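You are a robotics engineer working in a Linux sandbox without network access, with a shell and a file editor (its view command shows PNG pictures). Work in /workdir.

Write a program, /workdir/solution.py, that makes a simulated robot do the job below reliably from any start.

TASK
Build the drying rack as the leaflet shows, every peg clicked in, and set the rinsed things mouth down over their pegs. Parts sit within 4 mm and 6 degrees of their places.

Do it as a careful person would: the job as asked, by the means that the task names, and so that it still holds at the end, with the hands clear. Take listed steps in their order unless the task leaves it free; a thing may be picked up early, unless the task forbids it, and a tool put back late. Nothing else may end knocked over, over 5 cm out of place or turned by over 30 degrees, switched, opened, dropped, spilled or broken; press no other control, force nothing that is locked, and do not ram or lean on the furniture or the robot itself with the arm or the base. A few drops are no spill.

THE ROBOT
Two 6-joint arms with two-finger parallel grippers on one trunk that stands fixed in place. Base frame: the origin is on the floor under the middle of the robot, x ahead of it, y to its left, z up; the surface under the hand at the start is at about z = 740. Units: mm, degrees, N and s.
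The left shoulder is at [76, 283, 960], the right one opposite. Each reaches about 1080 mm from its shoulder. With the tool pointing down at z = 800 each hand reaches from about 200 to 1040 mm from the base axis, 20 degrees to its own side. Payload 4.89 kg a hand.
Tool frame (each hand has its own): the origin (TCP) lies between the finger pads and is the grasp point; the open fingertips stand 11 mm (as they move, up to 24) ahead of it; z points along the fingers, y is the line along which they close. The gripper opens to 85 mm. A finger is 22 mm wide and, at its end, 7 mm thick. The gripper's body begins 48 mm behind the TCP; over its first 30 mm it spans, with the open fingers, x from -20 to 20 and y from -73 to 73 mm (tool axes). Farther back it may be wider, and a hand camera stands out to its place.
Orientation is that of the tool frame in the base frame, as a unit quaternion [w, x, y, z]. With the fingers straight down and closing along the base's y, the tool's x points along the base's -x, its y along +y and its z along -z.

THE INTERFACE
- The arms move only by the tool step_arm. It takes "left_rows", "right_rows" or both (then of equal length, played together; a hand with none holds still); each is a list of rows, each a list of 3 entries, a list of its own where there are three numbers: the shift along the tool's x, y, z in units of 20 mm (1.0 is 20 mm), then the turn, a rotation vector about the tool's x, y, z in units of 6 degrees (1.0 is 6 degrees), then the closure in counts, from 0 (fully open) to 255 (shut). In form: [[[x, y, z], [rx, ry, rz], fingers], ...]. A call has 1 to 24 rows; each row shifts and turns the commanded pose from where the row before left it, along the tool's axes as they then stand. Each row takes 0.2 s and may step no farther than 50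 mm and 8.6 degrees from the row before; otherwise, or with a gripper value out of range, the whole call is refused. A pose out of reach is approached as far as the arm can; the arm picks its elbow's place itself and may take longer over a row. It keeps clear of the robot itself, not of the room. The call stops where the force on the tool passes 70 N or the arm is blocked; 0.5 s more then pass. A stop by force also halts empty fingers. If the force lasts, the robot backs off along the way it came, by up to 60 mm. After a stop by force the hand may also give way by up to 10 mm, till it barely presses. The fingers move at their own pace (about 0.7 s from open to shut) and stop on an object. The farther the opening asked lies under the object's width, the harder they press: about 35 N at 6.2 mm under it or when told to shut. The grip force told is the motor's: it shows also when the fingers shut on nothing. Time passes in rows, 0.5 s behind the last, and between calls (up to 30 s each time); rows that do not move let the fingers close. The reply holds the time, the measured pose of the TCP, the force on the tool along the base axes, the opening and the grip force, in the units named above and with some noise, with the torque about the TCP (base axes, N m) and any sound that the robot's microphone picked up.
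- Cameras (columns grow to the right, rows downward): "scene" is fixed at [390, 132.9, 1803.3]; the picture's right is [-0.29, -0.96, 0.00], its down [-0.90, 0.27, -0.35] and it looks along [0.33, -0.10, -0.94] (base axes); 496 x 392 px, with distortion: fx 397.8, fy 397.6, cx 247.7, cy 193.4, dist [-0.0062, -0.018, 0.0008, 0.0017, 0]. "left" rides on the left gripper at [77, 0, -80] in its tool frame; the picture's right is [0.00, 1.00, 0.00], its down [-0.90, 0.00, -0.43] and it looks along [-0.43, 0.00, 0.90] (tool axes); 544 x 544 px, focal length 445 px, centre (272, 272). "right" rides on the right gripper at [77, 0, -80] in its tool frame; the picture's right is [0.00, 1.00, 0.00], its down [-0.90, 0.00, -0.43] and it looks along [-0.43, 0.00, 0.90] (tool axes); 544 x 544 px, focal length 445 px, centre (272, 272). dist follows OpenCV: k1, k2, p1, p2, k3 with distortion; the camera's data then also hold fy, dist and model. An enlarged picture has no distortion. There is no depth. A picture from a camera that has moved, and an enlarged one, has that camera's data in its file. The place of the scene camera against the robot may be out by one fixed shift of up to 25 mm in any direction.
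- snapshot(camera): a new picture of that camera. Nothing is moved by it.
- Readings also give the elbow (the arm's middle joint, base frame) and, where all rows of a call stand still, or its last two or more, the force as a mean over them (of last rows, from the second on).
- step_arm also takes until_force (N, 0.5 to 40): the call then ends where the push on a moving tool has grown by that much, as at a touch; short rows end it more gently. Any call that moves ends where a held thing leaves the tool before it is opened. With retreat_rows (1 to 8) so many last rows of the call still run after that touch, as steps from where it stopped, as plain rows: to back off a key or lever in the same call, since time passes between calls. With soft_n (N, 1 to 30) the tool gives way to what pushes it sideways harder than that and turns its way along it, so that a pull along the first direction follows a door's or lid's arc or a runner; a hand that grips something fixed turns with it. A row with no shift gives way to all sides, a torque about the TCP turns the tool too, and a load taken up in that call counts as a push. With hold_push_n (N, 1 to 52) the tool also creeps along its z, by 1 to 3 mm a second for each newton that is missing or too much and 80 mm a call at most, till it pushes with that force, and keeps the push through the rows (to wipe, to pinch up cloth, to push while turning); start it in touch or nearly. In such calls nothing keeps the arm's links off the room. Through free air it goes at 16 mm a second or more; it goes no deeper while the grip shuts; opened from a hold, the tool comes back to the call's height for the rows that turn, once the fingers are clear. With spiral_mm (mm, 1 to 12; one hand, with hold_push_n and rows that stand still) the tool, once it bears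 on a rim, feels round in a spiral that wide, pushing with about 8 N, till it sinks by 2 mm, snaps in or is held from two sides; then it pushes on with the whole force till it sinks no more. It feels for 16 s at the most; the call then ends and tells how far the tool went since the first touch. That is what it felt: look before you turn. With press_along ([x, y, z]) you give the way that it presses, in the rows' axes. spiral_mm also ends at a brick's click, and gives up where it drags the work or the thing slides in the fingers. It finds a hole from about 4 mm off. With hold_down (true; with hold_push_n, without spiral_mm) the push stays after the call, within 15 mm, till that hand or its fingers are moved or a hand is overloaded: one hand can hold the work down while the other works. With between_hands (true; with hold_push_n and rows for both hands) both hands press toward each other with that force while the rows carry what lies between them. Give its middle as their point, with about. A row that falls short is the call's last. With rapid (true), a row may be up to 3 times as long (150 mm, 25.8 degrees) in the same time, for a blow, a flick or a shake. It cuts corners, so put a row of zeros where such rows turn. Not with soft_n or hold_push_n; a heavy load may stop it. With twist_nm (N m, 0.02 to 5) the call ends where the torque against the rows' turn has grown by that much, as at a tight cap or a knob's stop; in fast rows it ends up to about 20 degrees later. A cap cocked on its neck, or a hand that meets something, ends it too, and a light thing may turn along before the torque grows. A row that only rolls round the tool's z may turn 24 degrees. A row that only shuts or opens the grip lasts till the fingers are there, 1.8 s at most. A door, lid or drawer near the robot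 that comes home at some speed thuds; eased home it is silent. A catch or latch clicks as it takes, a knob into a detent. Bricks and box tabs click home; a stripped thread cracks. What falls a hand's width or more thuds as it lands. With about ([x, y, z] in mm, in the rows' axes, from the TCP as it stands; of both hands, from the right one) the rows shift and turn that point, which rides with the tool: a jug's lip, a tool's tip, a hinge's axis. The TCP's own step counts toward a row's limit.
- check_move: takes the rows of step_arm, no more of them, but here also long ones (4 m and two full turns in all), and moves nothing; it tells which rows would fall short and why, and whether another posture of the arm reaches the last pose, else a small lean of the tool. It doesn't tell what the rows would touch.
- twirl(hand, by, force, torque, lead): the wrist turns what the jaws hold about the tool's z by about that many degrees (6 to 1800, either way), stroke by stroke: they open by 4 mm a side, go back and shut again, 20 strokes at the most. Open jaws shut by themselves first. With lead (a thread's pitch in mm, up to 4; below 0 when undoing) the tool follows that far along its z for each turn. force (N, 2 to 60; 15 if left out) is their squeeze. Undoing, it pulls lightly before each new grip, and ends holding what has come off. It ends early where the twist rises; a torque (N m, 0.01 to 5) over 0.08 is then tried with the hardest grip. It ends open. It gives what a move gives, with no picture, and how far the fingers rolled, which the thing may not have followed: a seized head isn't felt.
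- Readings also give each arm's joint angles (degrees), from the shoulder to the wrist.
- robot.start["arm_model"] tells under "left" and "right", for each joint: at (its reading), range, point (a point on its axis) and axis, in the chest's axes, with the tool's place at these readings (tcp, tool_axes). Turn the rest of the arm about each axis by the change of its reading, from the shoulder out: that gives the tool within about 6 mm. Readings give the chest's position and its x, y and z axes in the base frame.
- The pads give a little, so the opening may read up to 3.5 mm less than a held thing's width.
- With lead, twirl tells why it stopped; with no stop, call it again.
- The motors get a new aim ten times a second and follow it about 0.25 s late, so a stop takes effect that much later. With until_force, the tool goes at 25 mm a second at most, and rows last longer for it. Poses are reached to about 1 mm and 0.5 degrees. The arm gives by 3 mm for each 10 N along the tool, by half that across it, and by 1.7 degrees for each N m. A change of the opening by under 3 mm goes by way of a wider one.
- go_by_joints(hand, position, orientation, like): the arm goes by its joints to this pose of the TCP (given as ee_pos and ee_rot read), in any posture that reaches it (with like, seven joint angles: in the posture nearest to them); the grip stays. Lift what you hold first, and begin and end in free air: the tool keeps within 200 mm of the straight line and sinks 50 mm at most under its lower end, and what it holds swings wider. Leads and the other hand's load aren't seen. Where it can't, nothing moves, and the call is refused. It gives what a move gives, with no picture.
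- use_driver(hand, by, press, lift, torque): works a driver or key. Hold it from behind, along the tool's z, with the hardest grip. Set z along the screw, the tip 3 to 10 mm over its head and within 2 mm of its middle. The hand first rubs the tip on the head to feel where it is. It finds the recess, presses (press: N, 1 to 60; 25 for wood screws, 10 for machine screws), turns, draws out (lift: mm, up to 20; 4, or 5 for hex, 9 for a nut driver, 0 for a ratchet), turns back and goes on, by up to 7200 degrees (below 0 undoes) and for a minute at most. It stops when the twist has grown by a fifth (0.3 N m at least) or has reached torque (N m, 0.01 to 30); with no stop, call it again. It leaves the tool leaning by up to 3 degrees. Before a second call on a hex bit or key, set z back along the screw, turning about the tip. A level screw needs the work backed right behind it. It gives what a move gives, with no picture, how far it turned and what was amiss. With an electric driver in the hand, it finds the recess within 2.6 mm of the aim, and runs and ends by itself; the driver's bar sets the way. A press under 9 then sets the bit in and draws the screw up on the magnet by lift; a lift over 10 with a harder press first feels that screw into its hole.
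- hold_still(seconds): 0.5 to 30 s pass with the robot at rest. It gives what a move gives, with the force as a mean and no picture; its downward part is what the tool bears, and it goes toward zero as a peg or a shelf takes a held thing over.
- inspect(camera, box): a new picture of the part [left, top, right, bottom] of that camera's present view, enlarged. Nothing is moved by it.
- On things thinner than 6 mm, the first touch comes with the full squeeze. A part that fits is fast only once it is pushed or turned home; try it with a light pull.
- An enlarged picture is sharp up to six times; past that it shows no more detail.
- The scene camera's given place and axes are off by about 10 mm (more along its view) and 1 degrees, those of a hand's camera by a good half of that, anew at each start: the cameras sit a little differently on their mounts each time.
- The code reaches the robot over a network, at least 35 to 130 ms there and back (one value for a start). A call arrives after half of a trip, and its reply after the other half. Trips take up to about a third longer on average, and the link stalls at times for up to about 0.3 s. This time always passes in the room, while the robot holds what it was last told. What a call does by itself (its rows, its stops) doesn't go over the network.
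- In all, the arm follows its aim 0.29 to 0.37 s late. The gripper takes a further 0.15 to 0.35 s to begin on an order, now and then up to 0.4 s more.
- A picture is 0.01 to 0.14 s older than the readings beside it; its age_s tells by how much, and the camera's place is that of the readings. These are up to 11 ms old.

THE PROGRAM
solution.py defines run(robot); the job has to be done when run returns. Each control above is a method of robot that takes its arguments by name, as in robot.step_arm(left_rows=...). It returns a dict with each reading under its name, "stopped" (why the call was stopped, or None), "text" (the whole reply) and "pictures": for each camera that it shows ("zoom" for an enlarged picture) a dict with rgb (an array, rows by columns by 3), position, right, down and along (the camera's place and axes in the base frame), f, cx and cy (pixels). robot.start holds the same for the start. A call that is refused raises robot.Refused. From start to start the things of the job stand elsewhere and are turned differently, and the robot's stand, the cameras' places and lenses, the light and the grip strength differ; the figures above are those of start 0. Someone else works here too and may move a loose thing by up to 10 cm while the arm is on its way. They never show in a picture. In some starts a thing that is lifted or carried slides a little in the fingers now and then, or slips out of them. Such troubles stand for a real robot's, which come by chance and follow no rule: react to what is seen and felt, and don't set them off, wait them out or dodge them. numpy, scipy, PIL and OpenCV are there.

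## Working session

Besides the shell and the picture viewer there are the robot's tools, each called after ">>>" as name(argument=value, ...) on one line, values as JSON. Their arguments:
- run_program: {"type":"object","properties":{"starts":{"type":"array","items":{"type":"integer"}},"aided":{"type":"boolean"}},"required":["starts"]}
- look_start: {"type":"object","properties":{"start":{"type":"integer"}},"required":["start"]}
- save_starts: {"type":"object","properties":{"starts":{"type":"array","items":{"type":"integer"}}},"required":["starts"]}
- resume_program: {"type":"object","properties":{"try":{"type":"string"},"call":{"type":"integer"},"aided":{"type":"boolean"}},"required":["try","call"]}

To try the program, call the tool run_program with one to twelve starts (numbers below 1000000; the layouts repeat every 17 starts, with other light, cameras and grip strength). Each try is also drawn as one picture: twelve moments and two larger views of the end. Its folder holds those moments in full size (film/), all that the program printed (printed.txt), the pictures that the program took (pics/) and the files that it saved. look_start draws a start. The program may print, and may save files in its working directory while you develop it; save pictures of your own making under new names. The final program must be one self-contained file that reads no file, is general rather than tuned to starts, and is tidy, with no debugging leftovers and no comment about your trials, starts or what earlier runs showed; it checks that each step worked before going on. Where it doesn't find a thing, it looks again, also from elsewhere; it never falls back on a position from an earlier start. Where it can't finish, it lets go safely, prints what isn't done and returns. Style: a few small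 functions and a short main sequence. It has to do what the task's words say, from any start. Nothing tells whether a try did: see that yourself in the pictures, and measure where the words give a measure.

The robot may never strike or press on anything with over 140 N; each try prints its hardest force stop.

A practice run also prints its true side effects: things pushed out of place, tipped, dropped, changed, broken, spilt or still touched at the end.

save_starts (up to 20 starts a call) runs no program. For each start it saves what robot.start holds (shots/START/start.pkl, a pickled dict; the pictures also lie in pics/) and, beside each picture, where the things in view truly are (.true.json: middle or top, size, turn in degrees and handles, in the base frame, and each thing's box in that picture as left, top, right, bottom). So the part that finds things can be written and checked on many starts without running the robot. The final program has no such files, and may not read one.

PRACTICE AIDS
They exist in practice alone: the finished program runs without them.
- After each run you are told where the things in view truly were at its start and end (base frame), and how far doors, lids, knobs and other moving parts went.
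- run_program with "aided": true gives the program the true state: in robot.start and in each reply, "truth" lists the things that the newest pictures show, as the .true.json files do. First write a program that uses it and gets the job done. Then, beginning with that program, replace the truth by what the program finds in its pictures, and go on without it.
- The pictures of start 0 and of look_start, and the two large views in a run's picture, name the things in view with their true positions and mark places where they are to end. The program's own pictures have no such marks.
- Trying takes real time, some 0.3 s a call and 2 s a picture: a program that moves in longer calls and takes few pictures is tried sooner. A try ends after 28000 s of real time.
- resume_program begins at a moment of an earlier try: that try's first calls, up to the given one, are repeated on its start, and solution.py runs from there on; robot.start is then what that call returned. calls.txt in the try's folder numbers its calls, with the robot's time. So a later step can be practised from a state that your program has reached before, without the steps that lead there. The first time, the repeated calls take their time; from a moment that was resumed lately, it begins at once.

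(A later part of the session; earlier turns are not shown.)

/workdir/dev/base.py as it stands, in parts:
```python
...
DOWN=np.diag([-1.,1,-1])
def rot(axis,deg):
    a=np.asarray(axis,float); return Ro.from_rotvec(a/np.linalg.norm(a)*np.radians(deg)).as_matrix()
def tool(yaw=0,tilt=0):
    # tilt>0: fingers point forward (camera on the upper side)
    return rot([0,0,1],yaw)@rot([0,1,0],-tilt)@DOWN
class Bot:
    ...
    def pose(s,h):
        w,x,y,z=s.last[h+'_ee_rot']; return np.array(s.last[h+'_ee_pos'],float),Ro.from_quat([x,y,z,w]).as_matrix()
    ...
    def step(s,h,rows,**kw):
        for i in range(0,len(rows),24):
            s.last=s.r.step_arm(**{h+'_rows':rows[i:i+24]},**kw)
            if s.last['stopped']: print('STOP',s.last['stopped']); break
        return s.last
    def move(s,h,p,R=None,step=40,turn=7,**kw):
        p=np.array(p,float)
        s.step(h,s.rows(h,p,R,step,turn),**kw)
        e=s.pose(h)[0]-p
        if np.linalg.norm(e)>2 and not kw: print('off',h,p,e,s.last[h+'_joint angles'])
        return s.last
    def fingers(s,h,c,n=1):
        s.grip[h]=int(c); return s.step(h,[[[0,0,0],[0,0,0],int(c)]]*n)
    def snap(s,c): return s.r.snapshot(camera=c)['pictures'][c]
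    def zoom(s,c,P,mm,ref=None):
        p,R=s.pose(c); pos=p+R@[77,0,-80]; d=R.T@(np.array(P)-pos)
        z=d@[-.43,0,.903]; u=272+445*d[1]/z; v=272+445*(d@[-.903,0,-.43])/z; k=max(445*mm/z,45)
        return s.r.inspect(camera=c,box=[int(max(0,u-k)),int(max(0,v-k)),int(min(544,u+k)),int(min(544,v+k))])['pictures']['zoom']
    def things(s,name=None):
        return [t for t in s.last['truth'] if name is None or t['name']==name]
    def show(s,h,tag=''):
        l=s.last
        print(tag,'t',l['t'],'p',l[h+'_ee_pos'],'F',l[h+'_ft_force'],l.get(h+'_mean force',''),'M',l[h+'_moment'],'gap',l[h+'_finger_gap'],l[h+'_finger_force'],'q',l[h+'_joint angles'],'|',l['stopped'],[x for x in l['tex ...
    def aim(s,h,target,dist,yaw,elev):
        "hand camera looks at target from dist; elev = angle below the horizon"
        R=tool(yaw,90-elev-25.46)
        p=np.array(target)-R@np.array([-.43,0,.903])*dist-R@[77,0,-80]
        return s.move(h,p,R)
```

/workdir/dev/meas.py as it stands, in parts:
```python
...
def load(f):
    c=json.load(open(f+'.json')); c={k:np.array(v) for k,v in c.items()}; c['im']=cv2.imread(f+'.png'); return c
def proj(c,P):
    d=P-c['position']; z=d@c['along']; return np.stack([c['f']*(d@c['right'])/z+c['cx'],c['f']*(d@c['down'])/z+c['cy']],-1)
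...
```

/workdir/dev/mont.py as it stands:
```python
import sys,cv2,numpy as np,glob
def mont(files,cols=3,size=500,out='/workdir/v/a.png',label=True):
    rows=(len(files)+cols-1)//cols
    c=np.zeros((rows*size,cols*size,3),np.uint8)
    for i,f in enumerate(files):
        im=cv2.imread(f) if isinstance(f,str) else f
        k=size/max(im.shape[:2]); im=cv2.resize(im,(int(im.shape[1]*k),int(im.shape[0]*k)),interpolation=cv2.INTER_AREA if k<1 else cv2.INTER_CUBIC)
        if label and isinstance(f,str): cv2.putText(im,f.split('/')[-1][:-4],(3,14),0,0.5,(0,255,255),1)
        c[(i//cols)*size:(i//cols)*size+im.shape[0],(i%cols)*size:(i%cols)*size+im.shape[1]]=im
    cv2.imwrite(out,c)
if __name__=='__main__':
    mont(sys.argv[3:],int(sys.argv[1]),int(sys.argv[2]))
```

View /workdir/v/a.png

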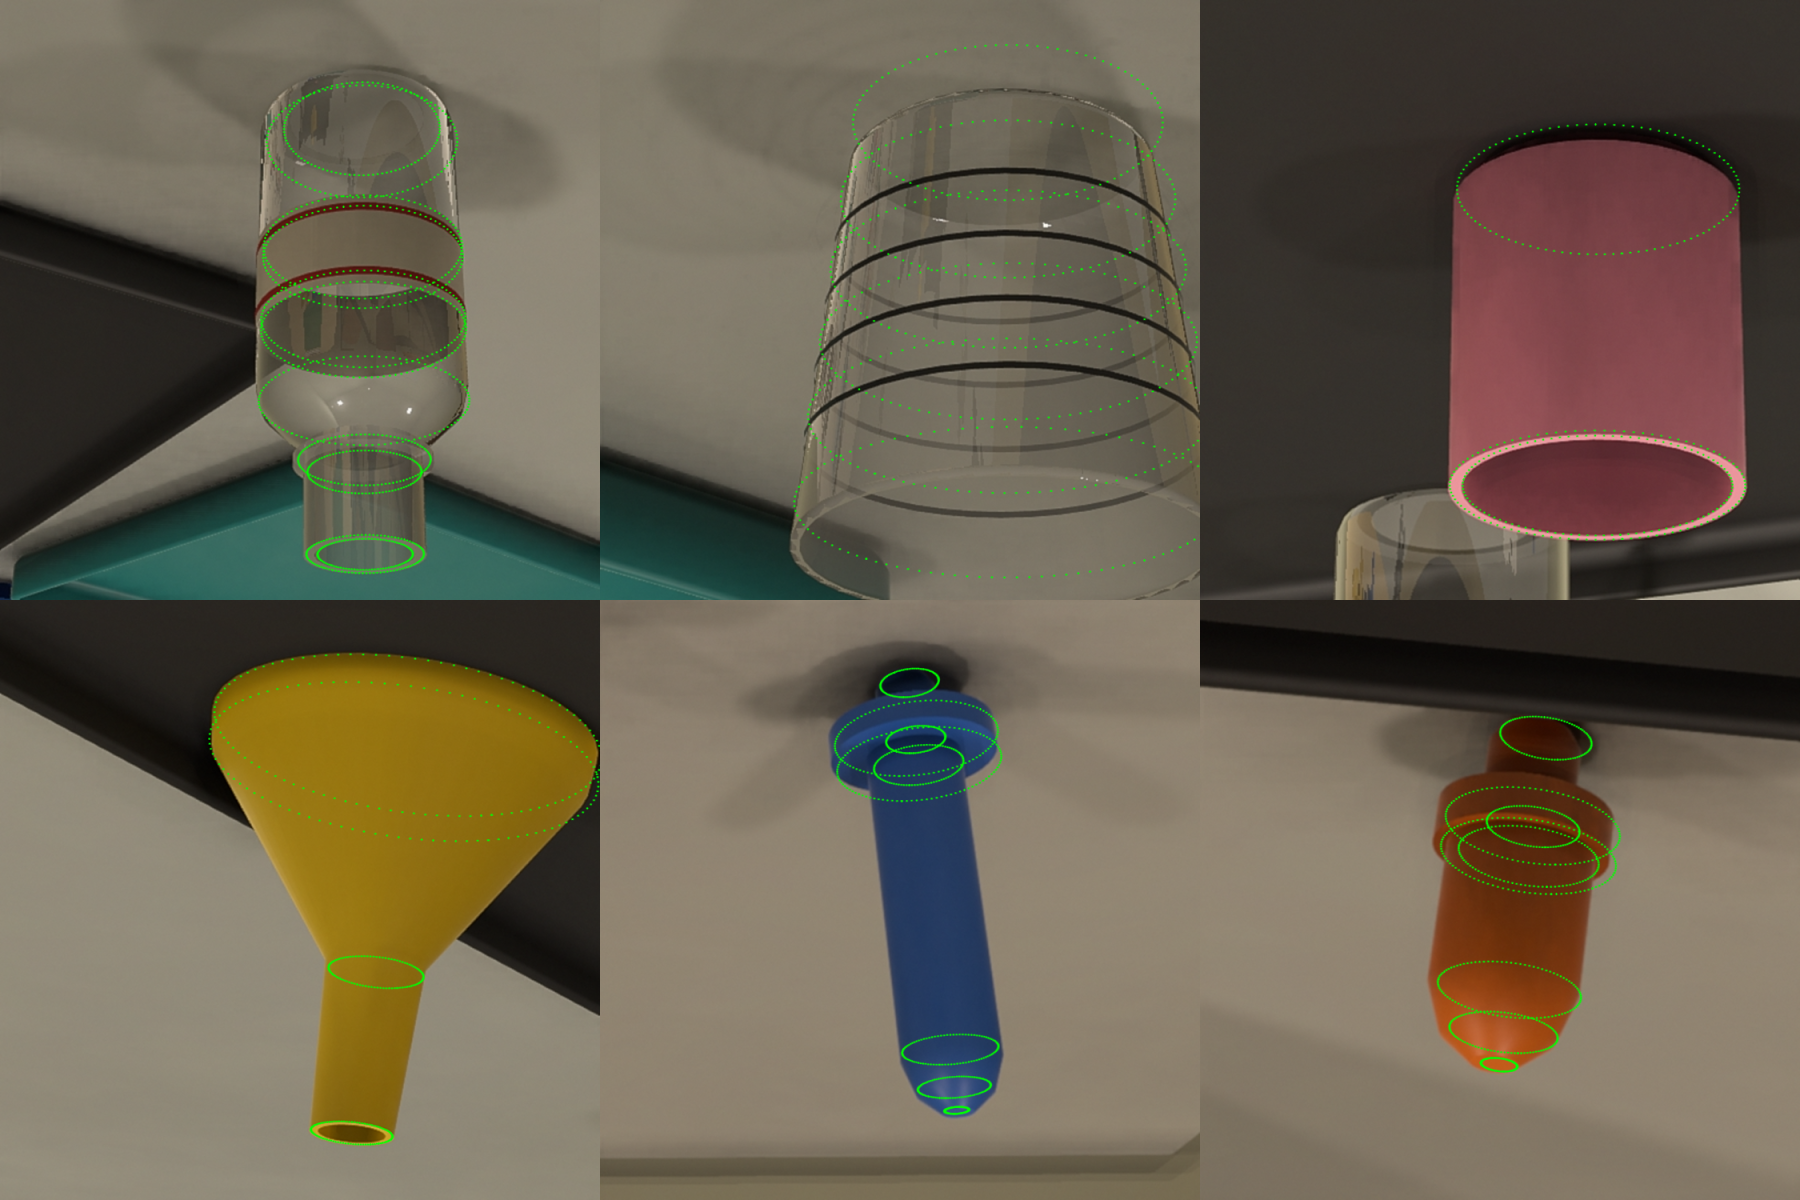

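```bash
cd /workdir; cat > /tmp/d.py <<'E'
import sys; sys.path.insert(0,'dev')
from meas import *
c=load('runs/006_start0/pics/028_left')
a=np.radians(-58); ex=np.array([np.cos(a),np.sin(a),0]); ey=np.array([-np.sin(a),np.cos(a),0])
k=5
X,Y=np.meshgrid((np.arange(290*k)+.5)/k-145,95-(np.arange(190*k)+.5)/k)
P=np.array([615,349,762.])+X[...,None]*ex+Y[...,None]*ey
uv=proj(c,P).astype(np.float32)-0.5
im=cv2.remap(c['im'],uv[...,0],uv[...,1],cv2.INTER_CUBIC)
g=im.mean(2)
n,l,st,ce=cv2.connectedComponentsWithStats((g>175).astype(np.uint8))
m=(l==1+np.argmax(st[1:,4])).astype(np.uint8)
cs,h=cv2.findContours(m,cv2.RETR_CCOMP,cv2.CHAIN_APPROX_NONE)
big=max(cs,key=cv2.contourArea); (cx,cy),(w,hh),an=cv2.minAreaRect(big); print(cx/k-145,95-cy/k,w/k,hh/k,an)
an=np.radians((an+45)%90-45); sc=246/max(w,hh)
out=[]
for q in cs:
    if q is big or cv2.contourArea(q)<200: continue
    (x,y),(w,hh),_=cv2.minAreaRect(q); x-=cx;y-=cy
    out.append([(x*np.cos(an)+y*np.sin(an))*sc,-(-x*np.sin(an)+y*np.cos(an))*sc,min(w,hh)*sc,max(w,hh)*sc])
print(np.array(sorted(out,key=lambda o:(round(o[1]/20),o[0]))))
E
python3 /tmp/d.py
cat > dev/e2.py <<'E'
def run(robot):
    b=Bot(robot); h='left'
    # fingertip reach
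    b.move(h,[480,140,1000],DOWN)
    b.move(h,[480,140,790],DOWN)
    for c in (0,100,160,220,255):
        b.move(h,[480,140,775],DOWN); b.fingers(h,c)
        b.move(h,[480,140,745],DOWN,step=2,until_force=3); b.show(h,'touch %d'%c)
    b.move(h,[480,140,1000],DOWN); b.fingers(h,150)
    R=tool(32)@rot([0,0,1],90)
    b.move(h,[615,349,900],R); b.move(h,[615,349,790],R,step=15); b.show(h)
    b.snap(h)
    b.fingers(h,255); b.show(h,'grip'); print(b.things('peg deck'))
    b.move(h,[615,349,900],R,step=15); b.fingers(h,255,3); b.show(h,'lift'); b.snap(h); print(b.things('peg deck'))
    b.aim('right',[640,100,880],300,45,40)
    b.move(h,[665,200,900],R)
    b.move(h,[665,-38,900],tool(0)@rot([0,0,1],90)) 
    b.move('right',[560,-300,950],tool(0)@rot([1,0,0],0))
    b.move('right',[600,-330,900],rot([1,0,0],55)@tool(-90))
    b.snap('right'); b.zoom('right',[665,-100,870],90); b.zoom('right',[665,-38,930],110)
    b.move(h,[665,-38,810],None,step=20)
    b.move(h,[665,-38,770],None,step=2,until_force=5); b.show(h,'set')
    b.fingers(h,150); b.move(h,[665,-38,900]); b.snap('right'); b.zoom('right',[665,-120,760],70); print(b.things('peg deck'),b.things('drip tray'))
E
sed -i 's/R=tool(32)@rot(\[0,0,1\],90)/R=tool(-58)/; s/tool(0)@rot(\[0,0,1\],90))/tool(-90))/' dev/e2.py
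cat dev/base.py dev/e2.py > solution.py
```

```text
-4.38739013671875 1.1652160644531193 149.29334716796876 248.83232421875 89.45948028564453
[[ -78.99  -39.95    8.77    9.05]
 [   1.25  -39.38    8.81    8.95]
 [-111.53    7.31    3.43   26.31]
 [ -99.37    7.4     3.44   26.31]
 [ -87.34    7.38    3.42   26.12]
 [ -75.18    7.37    3.36   26.3 ]
 [ -63.08    7.45    3.3    26.31]
 [ -50.98    7.43    3.43   26.11]
 [ -38.89    7.52    3.35   26.12]
 [   6.45    1.73    9.24   44.83]
 [  41.13    7.65    3.68   26.31]
 [  53.17    7.54    4.01   26.7 ]
 [  65.1     7.63    4.2    26.72]
 [  76.97    7.7     4.68   27.49]
 [  88.94    7.79    5.02   27.87]
 [   0.87   13.87    6.83   42.72]
 [ -89.27   44.38    8.58    8.92]
 [ -29.01   44.45    8.67    8.81]
 [  31.1    44.38    8.81    8.95]
 [  90.75   44.28    9.41    9.74]]
```

>>> run_program(starts=[0], aided=true)

```text
start 0: the program ran to its end; ended at 59 s after 40 calls; force stops 0; side effects: none; picture: runs/007_start0/film.png
truly, at the start (base frame, mm): drip tray middle [665.0, -38.0, 748.0], turned -90.0 degrees; peg deck middle [615.0, 349.0, 765.0], turned -58.0 degrees; rinsed bottle middle [445.0, -407.0, 780.0], turned -134.0 degrees; rinsed bottle middle [878.0, -382.0, 780.0], turned -49.0 degrees; rinsed bottle middle [483.0, -270.0, 780.0], turned 140.0 degrees; rinsed bottle middle [798.0, -321.0, 784.0], turned 43.0 degrees; measuring cup middle [495.0, 12.0, 761.0], turned -170.0 degrees; yellow funnel middle [696.0, -399.0, 772.0], turned 33.0 degrees; lens pot middle [694.0, -283.0, 762.0], turned -43.0 degrees; tall peg middle [841.0, 439.0, 771.0], turned 168.0 degrees; tall peg middle [684.0, 143.0, 775.0], turned -65.0 degrees; tall peg middle [646.0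, 116.0, 771.0], turned -172.0 degrees; tall peg middle [773.0, -146.0, 771.0], turned 44.0 degrees; short peg middle [850.0, 300.0, 756.0], turned -59.0 degrees; short peg middle [890.0, 357.0, 756.0], turned 41.0 degrees; short peg middle [817.0, 381.0, 768.0], turned 80.0 degrees
truly, at the end (base frame, mm): drip tray middle [665.0, -38.0, 748.0], turned -90.0 degrees; peg deck middle [661.0, -39.0, 775.0], turned -81.0 degrees; rinsed bottle middle [445.0, -407.0, 780.0], turned -134.0 degrees; rinsed bottle middle [878.0, -382.0, 780.0], turned -49.0 degrees; rinsed bottle middle [483.0, -270.0, 780.0], turned 140.0 degrees; rinsed bottle middle [798.0, -321.0, 784.0], turned 43.0 degrees; measuring cup middle [495.0, 12.0, 761.0], turned -170.0 degrees; yellow funnel middle [696.0, -399.0, 772.0], turned 33.0 degrees; lens pot middle [694.0, -283.0, 762.0], turned -43.0 degrees; tall peg middle [841.0, 439.0, 771.0], turned 168.0 degrees; tall peg middle [646.0, 116.0, 771.0], turned -172.0 degrees; tall peg middle [773.0, -146.0, 771.0], turned 44.0 degrees; short peg middle [850.0, 300.0, 756.0], turned -59.0 degrees; short peg middle [890.0, 357.0, 756.0], turned 41.0 degrees; short peg middle [817.0, 381.0, 768.0], turned 80.0 degrees; job tray middle [685.0, -313.0, 746.0], turned -78.0 degrees
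 255 t 26.9 p [480.7, 139.9, 763.9] F [-0.5, -0.2, 0.8]  M [-0.02, -0.01, 0.03] gap 0.0 25.3 q [18.3, 26.0, 0.0, 123.0, 148.7, 90.0, 18.3] | stopped in row 8 (left hand): the force on the tool changed by as much as was asked; the commanded pose now lies on the row's line, as far along as the tool got ["stopped in row 8 (left hand): the force on the tool changed by as much as was asked; the commanded pose now lies on the row's line, as far along as the tool got"]
off left [ 480.  140. 1000.] [-0.3  1.5 -1.3] [18.1, 2.7, 0.0, 108.9, 111.8, 90.0, 18.1]
 t 34.9 p [614.1, 348.6, 789.9] F [0.2, -0.2, 0.2]  M [0.01, -0.03, -0.02] gap 34.7 0.1 q [-6.5, 27.5, 0.0, 113.6, 141.1, 90.0, -64.5] | None []
grip t 36.5 p [614.1, 348.7, 790.1] F [0.0, 0.2, -0.3] [0.11, 0.12, 0.28] M [-0.01, 0.03, 0.04] gap 7.9 34.8 q [-6.5, 27.5, 0.0, 113.6, 141.1, 90.0, -64.5] | None []
[{'name': 'peg deck', 'centre': [609.0, 345.0, 765.0], 'size': [246.0, 146.0, 38.0], 'yaw': -58.0, 'tilt': 1, 'foot_top_z': [744.0, 786.0]}]
lift t 40.0 p [616.3, 348.7, 899.9] F [-0.8, -0.5, -3.1] [-0.11, 0.03, -1.69] M [0.03, -0.02, 0.01] gap 7.9 35.0 q [-6.5, 16.8, 0.0, 108.1, 125.0, 90.0, -64.4] | None []
[{'name': 'peg deck', 'centre': [611.0, 345.0, 875.0], 'size': [246.0, 146.0, 38.0], 'yaw': -58.0, 'tilt': 1, 'foot_top_z': [854.0, 896.0]}]
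off left [665. -38. 900.] [-1.  65.4 -0.2] [22.2, 36.1, 0.0, 78.2, 114.3, 89.8, -58.7]
off right [ 600. -330.  900.] [ 0.  -0.8  2.8] [-25.4, 21.7, 0.0, 109.9, 100.1, 42.6, 50.5]
STOP stopped in row 8 (left hand): the force on the tool changed by as much as was asked; the commanded pose now lies on the row's line, as far along as the tool got
set t 56.0 p [666.5, -37.3, 800.7] F [-0.2, 0.2, -1.1]  M [-0.08, -0.1, -0.03] gap 7.9 34.7 q [26.8, 47.4, 0.0, 74.2, 121.7, 89.7, -54.1] | stopped in row 8 (left hand): the force on the tool changed by as much as was asked; the commanded pose now lies on the row's line, as far along as the tool got ["stopped in row 8 (left hand): the force on the tool changed by as much as was asked; the commanded pose now lies on the row's line, as far along as the tool got"]
off left [665. -38. 900.] [-1.7 -1.7  0.8] [27.0, 41.0, 0.0, 69.7, 110.9, 89.7, -53.8]
[{'name': 'peg deck', 'centre': [661.0, -39.0, 775.0], 'size': [246.0, 146.0, 38.0], 'yaw': -81.0, 'tilt': 0, 'foot_top_z': [756.0, 794.0]}] [{'name': 'drip tray', 'centre': [665.0, -38.0, 748.0], 'size': [256.0, 156.0, 16.0], 'yaw': -90.0, 'tilt': 0, 'foot_top_z': [740.0, 756.0]}]
```

```bash
cd /workdir; grep -v '^STOP' runs/007_start0/printed.txt | head -8 | cut -c1-150; python3 dev/mont.py 3 480 $(ls runs/007_start0/pics/*.png | tail -n +4 | grep -v xx | sed -n '1p;3,7p')
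```

```text
off left [480. 140. 790.] [-1.3 -1.5 -0.3] [18.5, 22.4, 0.0, 122.6, 145.0, 90.0, 18.5]
touch 0 t 8.8 p [479.2, 139.5, 750.8] F [-0.2, -0.6, 0.4]  M [0.02, -0.02, 0.0] gap 85.4 0.5 q [18.4, 27.7, 0.0, 123.5, 151.2, 90.0, 18.4] | stopped i
touch 100 t 13.8 p [479.4, 140.3, 760.5] F [-0.4, 0.1, 0.2]  M [0.02, 0.03, 0.0] gap 52.5 0.1 q [18.3, 26.3, 0.0, 123.4, 149.7, 90.0, 18.3] | stopped 
touch 160 t 18.1 p [480.7, 139.6, 763.5] F [0.4, 0.0, 1.5]  M [0.02, 0.01, 0.0] gap 31.0 0.1 q [18.3, 26.0, 0.0, 123.2, 149.2, 90.0, 18.3] | stopped i
touch 220 t 22.6 p [479.4, 140.4, 764.3] F [-0.2, 0.0, 1.1]  M [0.03, -0.02, 0.04] gap 11.2 0.0 q [18.3, 25.8, 0.0, 123.4, 149.2, 90.0, 18.3] | stoppe
touch 255 t 26.9 p [480.7, 139.9, 763.9] F [-0.5, -0.2, 0.8]  M [-0.02, -0.01, 0.03] gap 0.0 25.3 q [18.3, 26.0, 0.0, 123.0, 148.7, 90.0, 18.3] | stop
off left [ 480.  140. 1000.] [-0.3  1.5 -1.3] [18.1, 2.7, 0.0, 108.9, 111.8, 90.0, 18.1]
 t 34.9 p [614.1, 348.6, 789.9] F [0.2, -0.2, 0.2]  M [0.01, -0.03, -0.02] gap 34.7 0.1 q [-6.5, 27.5, 0.0, 113.6, 141.1, 90.0, -64.5] | None []
```

View /workdir/v/a.png

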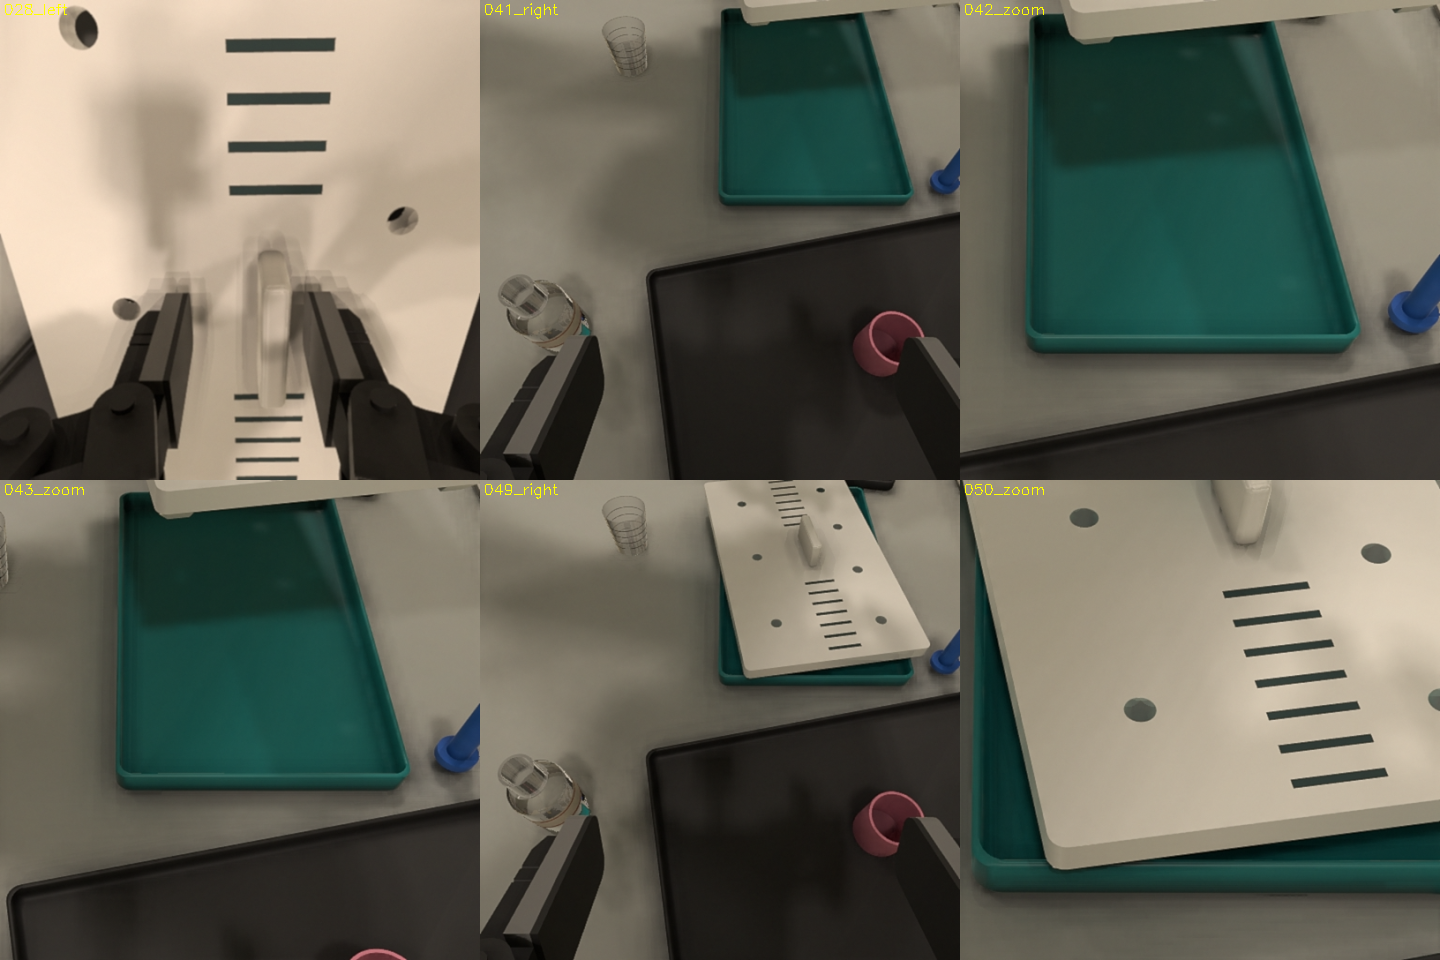

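```bash
cd /workdir; python3 - <<'E'
s=open('dev/base.py').read()
s=s.replace("if np.linalg.norm(e)>2 and not kw: print('off',h,p,e,s.last[h+'_joint angles'])","if np.linalg.norm(e)>4 and not kw: s.show(h,'off %s'%e)")
s=s.replace("    def fingers(","""    def fine(s,h,p,R,v=False):
        for i in range(5):
            p0,R0=s.pose(h); e=np.linalg.norm(p0-p); a=np.degrees(Ro.from_matrix(R0.T@R).magnitude())
            if v: print('  fine',p0-p,round(a,2))
            if e<0.3 and a<0.3: break
            s.move(h,p,R)
    def fingers(""")
s=s.replace("'|',l['stopped'],","'|',")
s=s.replace("[x for x in","[x[:230] for x in")
s=s.replace("print('STOP',s.last['stopped']); ","")
s=s.replace("    def show(","""    def near(s,name,P):
        t=min(s.things(name),key=lambda t:np.linalg.norm(np.array(t['centre'])-P)); return t['centre'],t['yaw'],t['tilt'],t['foot_top_z']
    def show(""")
open('dev/base.py','w').write(s)
E
cat > dev/e3.py <<'E'
def run(robot):
    b=Bot(robot); h='left'
    b.move('right',[550,-400,1050],DOWN)
    b.fingers(h,150)
    R=tool(-58); f=np.array([615,349,0])+rot([0,0,1],-58)@[0,7,0]
    b.move(h,f+[0,0,900],R); b.move(h,f+[0,0,790],R,step=15); b.fine(h,f+[0,0,790],R,True)
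    b.fingers(h,255); b.show(h,'grip'); print(b.things('peg deck'))
    b.move(h,f+[0,0,900],R,step=15)
    R=tool(-90)
    b.move(h,[672,-38,900],R); b.move(h,[672,-38,810],R,step=20); b.fine(h,np.array([672,-38,810]),R,True); b.snap(h); print(b.things('peg deck'))
    b.move(h,[672,-38,770],None,step=2,until_force=5); b.show(h,'set')
    b.fingers(h,150); b.move(h,[672,-38,900]); b.snap(h); print(b.things('peg deck'),b.things('drip tray'))
    for P,G,name,zg in (([684,143,744],[709,-128],'tall peg',55),([841,439,740],[709,-68],'tall peg',55),([850,300,740],[625,-118],'short peg',38)):
        P=np.array(P,float); G=np.array(G+[759.]); R=tool(-90) if P[1]<200 else tool(0)
        b.fingers(h,170)
        b.move(h,P+[0,0,150],R); b.fine(h,P+[0,0,100],R); b.move(h,P+[0,0,zg],R,step=15); b.fine(h,P+[0,0,zg],R)
        b.fingers(h,255); b.show(h,'grip'); b.snap(h); print(b.near(name,P))
        b.move(h,P+[0,0,160],R,step=20); R=tool(-90); b.move(h,G+[0,0,150],R); b.move(h,G+[0,0,zg+6],R,step=20); b.fine(h,G+[0,0,zg+6],R,True)
        b.snap(h); print(b.near(name,G))
        for i in range(14):
            b.step(h,[[[0,0,(6 if i==0 else 1.5)/20],[0,0,0],255]]+[[[0,0,0],[0,0,0],255]]*2); l=b.last
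            print('  z',l[h+'_ee_pos'],l[h+'_mean force'],[x for x in l['text'].split('\n') if not x.startswith(('left','right','chest','t:'))])
            if l[h+'_mean force'][2]>40: break
        b.snap(h); print(b.near(name,G))
        b.fingers(h,170); b.move(h,G+[0,0,150],R,step=20); b.snap(h); print(b.near(name,G))
E
cat dev/base.py dev/e3.py > solution.py
```

```text
(no output)
```

>>> run_program(starts=[0], aided=true)

```text
start 0: the program ran to its end; ended at 181 s after 149 calls; force stops 0; side effects: none; picture: runs/008_start0/film.png
truly, at the start (base frame, mm): drip tray middle [665.0, -38.0, 748.0], turned -90.0 degrees; peg deck middle [615.0, 349.0, 765.0], turned -58.0 degrees; rinsed bottle middle [445.0, -407.0, 780.0], turned -134.0 degrees; rinsed bottle middle [878.0, -382.0, 780.0], turned -49.0 degrees; rinsed bottle middle [483.0, -270.0, 780.0], turned 140.0 degrees; rinsed bottle middle [798.0, -321.0, 784.0], turned 43.0 degrees; measuring cup middle [495.0, 12.0, 761.0], turned -170.0 degrees; yellow funnel middle [696.0, -399.0, 772.0], turned 33.0 degrees; lens pot middle [694.0, -283.0, 762.0], turned -43.0 degrees; tall peg middle [841.0, 439.0, 771.0], turned 168.0 degrees; tall peg middle [684.0, 143.0, 775.0], turned -65.0 degrees; tall peg middle [646.0, 116.0, 771.0], turned -172.0 degrees; tall peg middle [773.0, -146.0, 771.0], turned 44.0 degrees; short peg middle [850.0, 300.0, 756.0], turned -59.0 degrees; short peg middle [890.0, 357.0, 756.0], turned 41.0 degrees; short peg middle [817.0, 381.0, 768.0], turned 80.0 degrees
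truly, at the end (base frame, mm): drip tray middle [666.0, -38.0, 748.0], turned -90.0 degrees; peg deck middle [666.0, -39.0, 763.0], turned -90.0 degrees; rinsed bottle middle [445.0, -407.0, 780.0], turned -134.0 degrees; rinsed bottle middle [878.0, -382.0, 780.0], turned -49.0 degrees; rinsed bottle middle [483.0, -270.0, 780.0], turned 140.0 degrees; rinsed bottle middle [798.0, -321.0, 784.0], turned 43.0 degrees; measuring cup middle [495.0, 12.0, 761.0], turned -170.0 degrees; yellow funnel middle [696.0, -399.0, 772.0], turned 33.0 degrees; lens pot middle [694.0, -283.0, 762.0], turned -43.0 degrees; tall peg middle [710.0, -69.0, 783.0], turned 79.0 degrees; tall peg middle [710.0, -129.0, 783.0], turned -63.0 degrees; tall peg middle [773.0, -146.0, 771.0], turned 44.0 degrees; short peg middle [626.0, -119.0, 768.0], turned -148.0 degrees; short peg middle [890.0, 357.0, 756.0], turned 41.0 degrees; short peg middle [817.0, 381.0, 768.0], turned 80.0 degrees; job tray middle [685.0, -313.0, 746.0], turned -78.0 degrees
.8, -67.0, 814.8] [-0.51, 0.07, 1.83] []
  z [708.8, -67.7, 814.6] [0.09, 1.26, 4.26] []
  z [708.6, -67.8, 813.1] [1.18, -0.46, 3.98] []
  z [708.5, -67.8, 812.9] [1.8, -0.57, 5.57] []
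  z [708.5, -67.8, 812.0] [1.85, -0.54, 6.58] []
  z [708.4, -67.9, 811.0] [1.54, -0.22, 8.93] []
  z [708.9, -68.0, 808.7] [-0.25, 0.16, 8.62] []
  z [708.5, -68.0, 808.0] [0.78, -0.16, 7.7] ['heard: snap']
  z [708.6, -68.2, 806.9] [-0.91, 0.57, 10.95] []
  z [708.5, -68.2, 806.9] [0.35, 0.17, 12.41] []
  z [708.5, -68.2, 806.8] [-0.56, 0.92, 16.08] []
  z [708.8, -68.2, 806.8] [-2.86, -0.28, 18.15] []
  z [708.8, -68.1, 806.7] [-2.2, -0.41, 19.63] []
  z [709.1, -68.2, 806.7] [-5.01, 0.24, 24.06] []
([709.0, -69.0, 783.0], 78.0, 1, [752.0, 814.0])
off [ -1.2   0.4 -12.4] t 131.1 p [707.8, -67.6, 896.6] F [1.4, -1.0, -0.2]  M [-0.02, -0.02, 0.0] gap 28.1 0.0 q [27.4, 49.1, 0.0, 55.6, 104.5, 89.9, -62.5] | []
([709.0, -69.0, 783.0], 79.0, 0, [752.0, 814.0])
grip t 147.8 p [850.2, 300.6, 778.5] F [0.1, -0.3, 0.0] [-0.13, -0.04, 0.18] M [-0.02, 0.0, -0.01] gap 12.5 34.7 q [-1.1, 54.2, 0.0, 64.3, 118.2, 89.9, -0.9] | []
([850.0, 301.0, 756.0], -58.0, 0, [740.0, 772.0])
off [-1.1 -1.7 -4.9] t 153.2 p [623.9, -119.7, 904.1] F [0.3, -0.6, -0.4]  M [0.01, 0.03, 0.01] gap 12.5 34.9 q [34.0, 44.0, 0.0, 63.9, 108.1, 90.5, -55.8] | []
  fine [0.6 0.3 0.8] 0.28
  fine [ 0.5  0.2 -0.3] 0.3
  fine [0.4 0.5 0.8] 0.41
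  fine [-0.7 -0.5 -0.2] 0.4
  fine [ 0.6  0.2 -0.1] 0.3
([626.0, -118.0, 780.0], -148.0, 0, [764.0, 796.0])
  z [624.9, -117.6, 797.9] [0.26, 0.02, 0.7] []
  z [624.7, -117.5, 797.0] [-0.39, 0.47, 3.15] []
  z [624.9, -117.7, 796.2] [-0.69, 0.73, 5.17] []
  z [624.8, -117.7, 795.3] [-1.17, 1.31, 6.91] []
  z [624.9, -117.6, 794.8] [-1.52, -0.2, 8.44] []
  z [624.9, -117.5, 794.0] [-2.15, -0.27, 10.53] []
  z [625.2, -117.5, 791.8] [-2.26, -0.93, 7.66] []
  z [625.3, -117.9, 790.8] [-1.88, 0.86, 8.21] ['heard: snap']
  z [625.4, -118.0, 790.7] [-1.95, 1.81, 9.78] []
  z [625.6, -118.0, 790.5] [-3.09, 1.46, 13.4] []
  z [625.7, -118.2, 790.4] [-3.73, 2.12, 15.27] []
  z [625.8, -118.2, 790.4] [-2.69, 0.47, 17.43] []
  z [625.8, -118.1, 789.9] [-4.06, 1.02, 19.7] []
  z [625.9, -118.4, 789.5] [-3.13, 0.9, 22.31] []
([626.0, -119.0, 768.0], -148.0, 1, [752.0, 784.0])
off [  0.3   1.5 -10.8] t 180.9 p [625.3, -116.5, 898.2] F [0.9, -0.2, -0.4]  M [-0.03, 0.01, 0.0] gap 28.1 0.0 q [33.6, 44.3, 0.0, 64.0, 107.9, 90.1, -56.1] | []
([626.0, -119.0, 768.0], -148.0, 0, [752.0, 784.0])
```

```bash
cd /workdir; cut -c1-260 runs/008_start0/printed.txt | head -75
```

```text
  fine [-0.54 -1.51 -0.8 ] 0.15
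  fine [ 0.96 -0.11  0.5 ] 0.36
  fine [-0.14  0.39  0.3 ] 0.15
  fine [-0.64 -0.81 -0.9 ] 0.15
  fine [-0.24  0.39  0.3 ] 0.36
grip t 14.0 p [620.8, 353.1, 790.3] F [0.7, 0.5, -0.1] [0.1, -0.14, 0.06] M [-0.02, 0.0, 0.01] gap 8.0 34.8 q [-6.9, 28.0, 0.0, 112.5, 140.5, 90.0, -65.0] | []
[{'name': 'peg deck', 'centre': [616.0, 349.0, 765.0], 'size': [246.0, 146.0, 38.0], 'yaw': -58.0, 'tilt': 1, 'foot_top_z': [744.0, 786.0]}]
  fine [ 0.4 -2.2  0.4] 0.4
  fine [ 0.  -0.1  0.8] 0.3
  fine [ 0.1 -0.2 -0.3] 0.54
  fine [ 0.2  1.  -0.1] 0.4
  fine [ 0.1  0.1 -0.2] 0.4
[{'name': 'peg deck', 'centre': [666.0, -39.0, 785.0], 'size': [246.0, 146.0, 38.0], 'yaw': -90.0, 'tilt': 1, 'foot_top_z': [764.0, 806.0]}]
set t 30.1 p [672.2, -37.9, 788.5] F [0.2, 0.1, -1.2]  M [0.0, -0.02, 0.02] gap 8.0 34.6 q [26.6, 48.8, 0.0, 73.6, 122.8, 89.6, -63.6] | ["stopped in row 15 (left hand): the force on the tool changed by as much as was asked; the commanded pose now lies on the 
[{'name': 'peg deck', 'centre': [666.0, -39.0, 763.0], 'size': [246.0, 146.0, 38.0], 'yaw': -90.0, 'tilt': 0, 'foot_top_z': [744.0, 782.0]}] [{'name': 'drip tray', 'centre': [665.0, -38.0, 748.0], 'size': [256.0, 156.0, 16.0], 'yaw': -90.0, 'tilt': 0, 'foot_to
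grip t 47.1 p [684.7, 143.7, 799.0] F [-0.3, -0.7, -0.5] [-0.15, 0.09, -0.06] M [0.02, -0.01, 0.01] gap 12.5 34.7 q [12.4, 39.0, 0.0, 90.4, 129.3, 89.6, -77.7] | []
([685.0, 143.0, 775.0], -65.0, 0, [744.0, 806.0])
  fine [-0.6 -2.2 -1.3] 0.57
  fine [0.3 0.3 0.5] 0.3
  fine [ 0.3  0.2 -0.5] 0.3
  fine [ 0.4  0.3 -0.5] 0.49
  fine [0.2 0.4 0.8] 0.44
([709.0, -128.0, 796.0], -65.0, 1, [765.0, 827.0])
  z [708.5, -127.3, 814.4] [-0.24, 0.42, 2.34] []
  z [708.7, -127.4, 814.3] [-0.66, 0.77, 5.34] []
  z [708.7, -127.5, 814.3] [-0.31, 0.39, 5.61] []
  z [709.0, -127.8, 814.2] [-0.95, 1.0, 9.56] []
  z [709.2, -128.2, 811.7] [0.44, 0.01, 7.01] []
  z [709.1, -128.2, 811.2] [1.02, -0.12, 8.35] []
  z [709.1, -128.5, 810.4] [0.41, 0.41, 9.6] []
  z [709.1, -128.5, 807.8] [0.77, 0.1, 8.75] []
  z [709.1, -128.6, 806.7] [0.52, 0.62, 8.34] ['heard: snap']
  z [709.1, -128.6, 806.7] [0.45, 0.68, 10.74] []
  z [709.2, -128.5, 806.5] [-0.39, -0.05, 13.62] []
  z [709.3, -128.7, 806.5] [-0.67, 0.94, 15.58] []
  z [709.3, -128.7, 806.5] [-0.89, 1.6, 17.33] []
  z [709.5, -128.7, 806.4] [-2.09, 0.97, 21.1] []
([710.0, -129.0, 783.0], -63.0, 1, [752.0, 814.0])
off [ -1.4   0.8 -11.4] t 78.4 p [707.6, -127.2, 897.6] F [0.4, -0.1, -0.7]  M [-0.03, 0.0, 0.0] gap 27.8 0.1 q [31.0, 55.5, 0.0, 43.3, 98.6, 89.5, -59.2] | []
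([710.0, -129.0, 783.0], -63.0, 0, [752.0, 814.0])
grip t 96.2 p [840.6, 439.0, 795.2] F [0.8, 0.6, 1.3] [0.02, 0.14, -0.05] M [0.02, 0.02, 0.01] gap 12.6 34.6 q [-11.3, 50.5, 0.0, 69.1, 119.6, 89.9, -11.0] | []
([841.0, 439.0, 771.0], 168.0, 0, [740.0, 802.0])
  fine [ 1.3 -0.9  1.4] 0.34
  fine [ 0.1 -0.2 -0.2] 0.47
  fine [ 0.1 -0.2  0.9] 0.26
  fine [-0.9  0.6 -1.3] 0.26
  fine [ 1.4 -0.5  0.2] 0.46
([708.0, -68.0, 796.0], 78.0, 0, [765.0, 827.0])
  z [708.8, -67.0, 814.8] [-0.51, 0.07, 1.83] []
  z [708.8, -67.7, 814.6] [0.09, 1.26, 4.26] []
  z [708.6, -67.8, 813.1] [1.18, -0.46, 3.98] []
  z [708.5, -67.8, 812.9] [1.8, -0.57, 5.57] []
  z [708.5, -67.8, 812.0] [1.85, -0.54, 6.58] []
  z [708.4, -67.9, 811.0] [1.54, -0.22, 8.93] []
  z [708.9, -68.0, 808.7] [-0.25, 0.16, 8.62] []
  z [708.5, -68.0, 808.0] [0.78, -0.16, 7.7] ['heard: snap']
  z [708.6, -68.2, 806.9] [-0.91, 0.57, 10.95] []
  z [708.5, -68.2, 806.9] [0.35, 0.17, 12.41] []
  z [708.5, -68.2, 806.8] [-0.56, 0.92, 16.08] []
  z [708.8, -68.2, 806.8] [-2.86, -0.28, 18.15] []
  z [708.8, -68.1, 806.7] [-2.2, -0.41, 19.63] []
  z [709.1, -68.2, 806.7] [-5.01, 0.24, 24.06] []
([709.0, -69.0, 783.0], 78.0, 1, [752.0, 814.0])
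off [ -1.2   0.4 -12.4] t 131.1 p [707.8, -67.6, 896.6] F [1.4, -1.0, -0.2]  M [-0.02, -0.02, 0.0] gap 28.1 0.0 q [27.4, 49.1, 0.0, 55.6, 104.5, 89.9, -62.5] | []
([709.0, -69.0, 783.0], 79.0, 0, [752.0, 814.0])
grip t 147.8 p [850.2, 300.6, 778.5] F [0.1, -0.3, 0.0] [-0.13, -0.04, 0.18] M [-0.02, 0.0, -0.01] gap 12.5 34.7 q [-1.1, 54.2, 0.0, 64.3, 118.2, 89.9, -0.9] | []
([850.0, 301.0, 756.0], -58.0, 0, [740.0, 772.0])
off [-1.1 -1.7 -4.9] t 153.2 p [623.9, -119.7, 904.1] F [0.3, -0.6, -0.4]  M [0.01, 0.03, 0.01] gap 12.5 34.9 q [34.0, 44.0, 0.0, 63.9, 108.1, 90.5, -55.8] | []
  fine [0.6 0.3 0.8] 0.28
  fine [ 0.5  0.2 -0.3] 0.3
  fine [0.4 0.5 0.8] 0.41
  fine [-0.7 -0.5 -0.2] 0.4
  fine [ 0.6  0.2 -0.1] 0.3
([626.0, -118.0, 780.0], -148.0, 0, [764.0, 796.0])
  z [624.9, -117.6, 797.9] [0.26, 0.02, 0.7] []
```

```bash
cd /workdir; cat > /tmp/d.py <<'E'
import sys; sys.path.insert(0,'dev')
from meas import *
out=[]
for s in range(17):
    seen=set()
    for cam in ['left','right','scene']:
        f=f'shots/{s}/pics/000_{cam}'
        for t in json.load(open(f+'.true.json'))['things']:
            if t['tilt']>20 and 'box' in t and tuple(t['centre']) not in seen:
                im=cv2.imread(f+'.png'); b=t['box']; u=(b[0]+b[2])//2; v=(b[1]+b[3])//2
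                k=60 if cam!='scene' else 30
                im=cv2.copyMakeBorder(im,k,k,k,k,0)[v:v+2*k,u:u+2*k]
                im=cv2.resize(im,(300,300),interpolation=cv2.INTER_CUBIC)
                im=(255*(im/255.)**0.7).astype(np.uint8)
                cv2.putText(im,f"{s} {cam[0]} {t['name'][:5]} {t['tilt']} z{t['centre'][2]:.0f}",(3,16),0,0.6,(0,255,255),1)
                out.append(im); seen.add(tuple(t['centre']))
mont(out,5,280)
E
python3 /tmp/d.py
```

```text
(no output)
```

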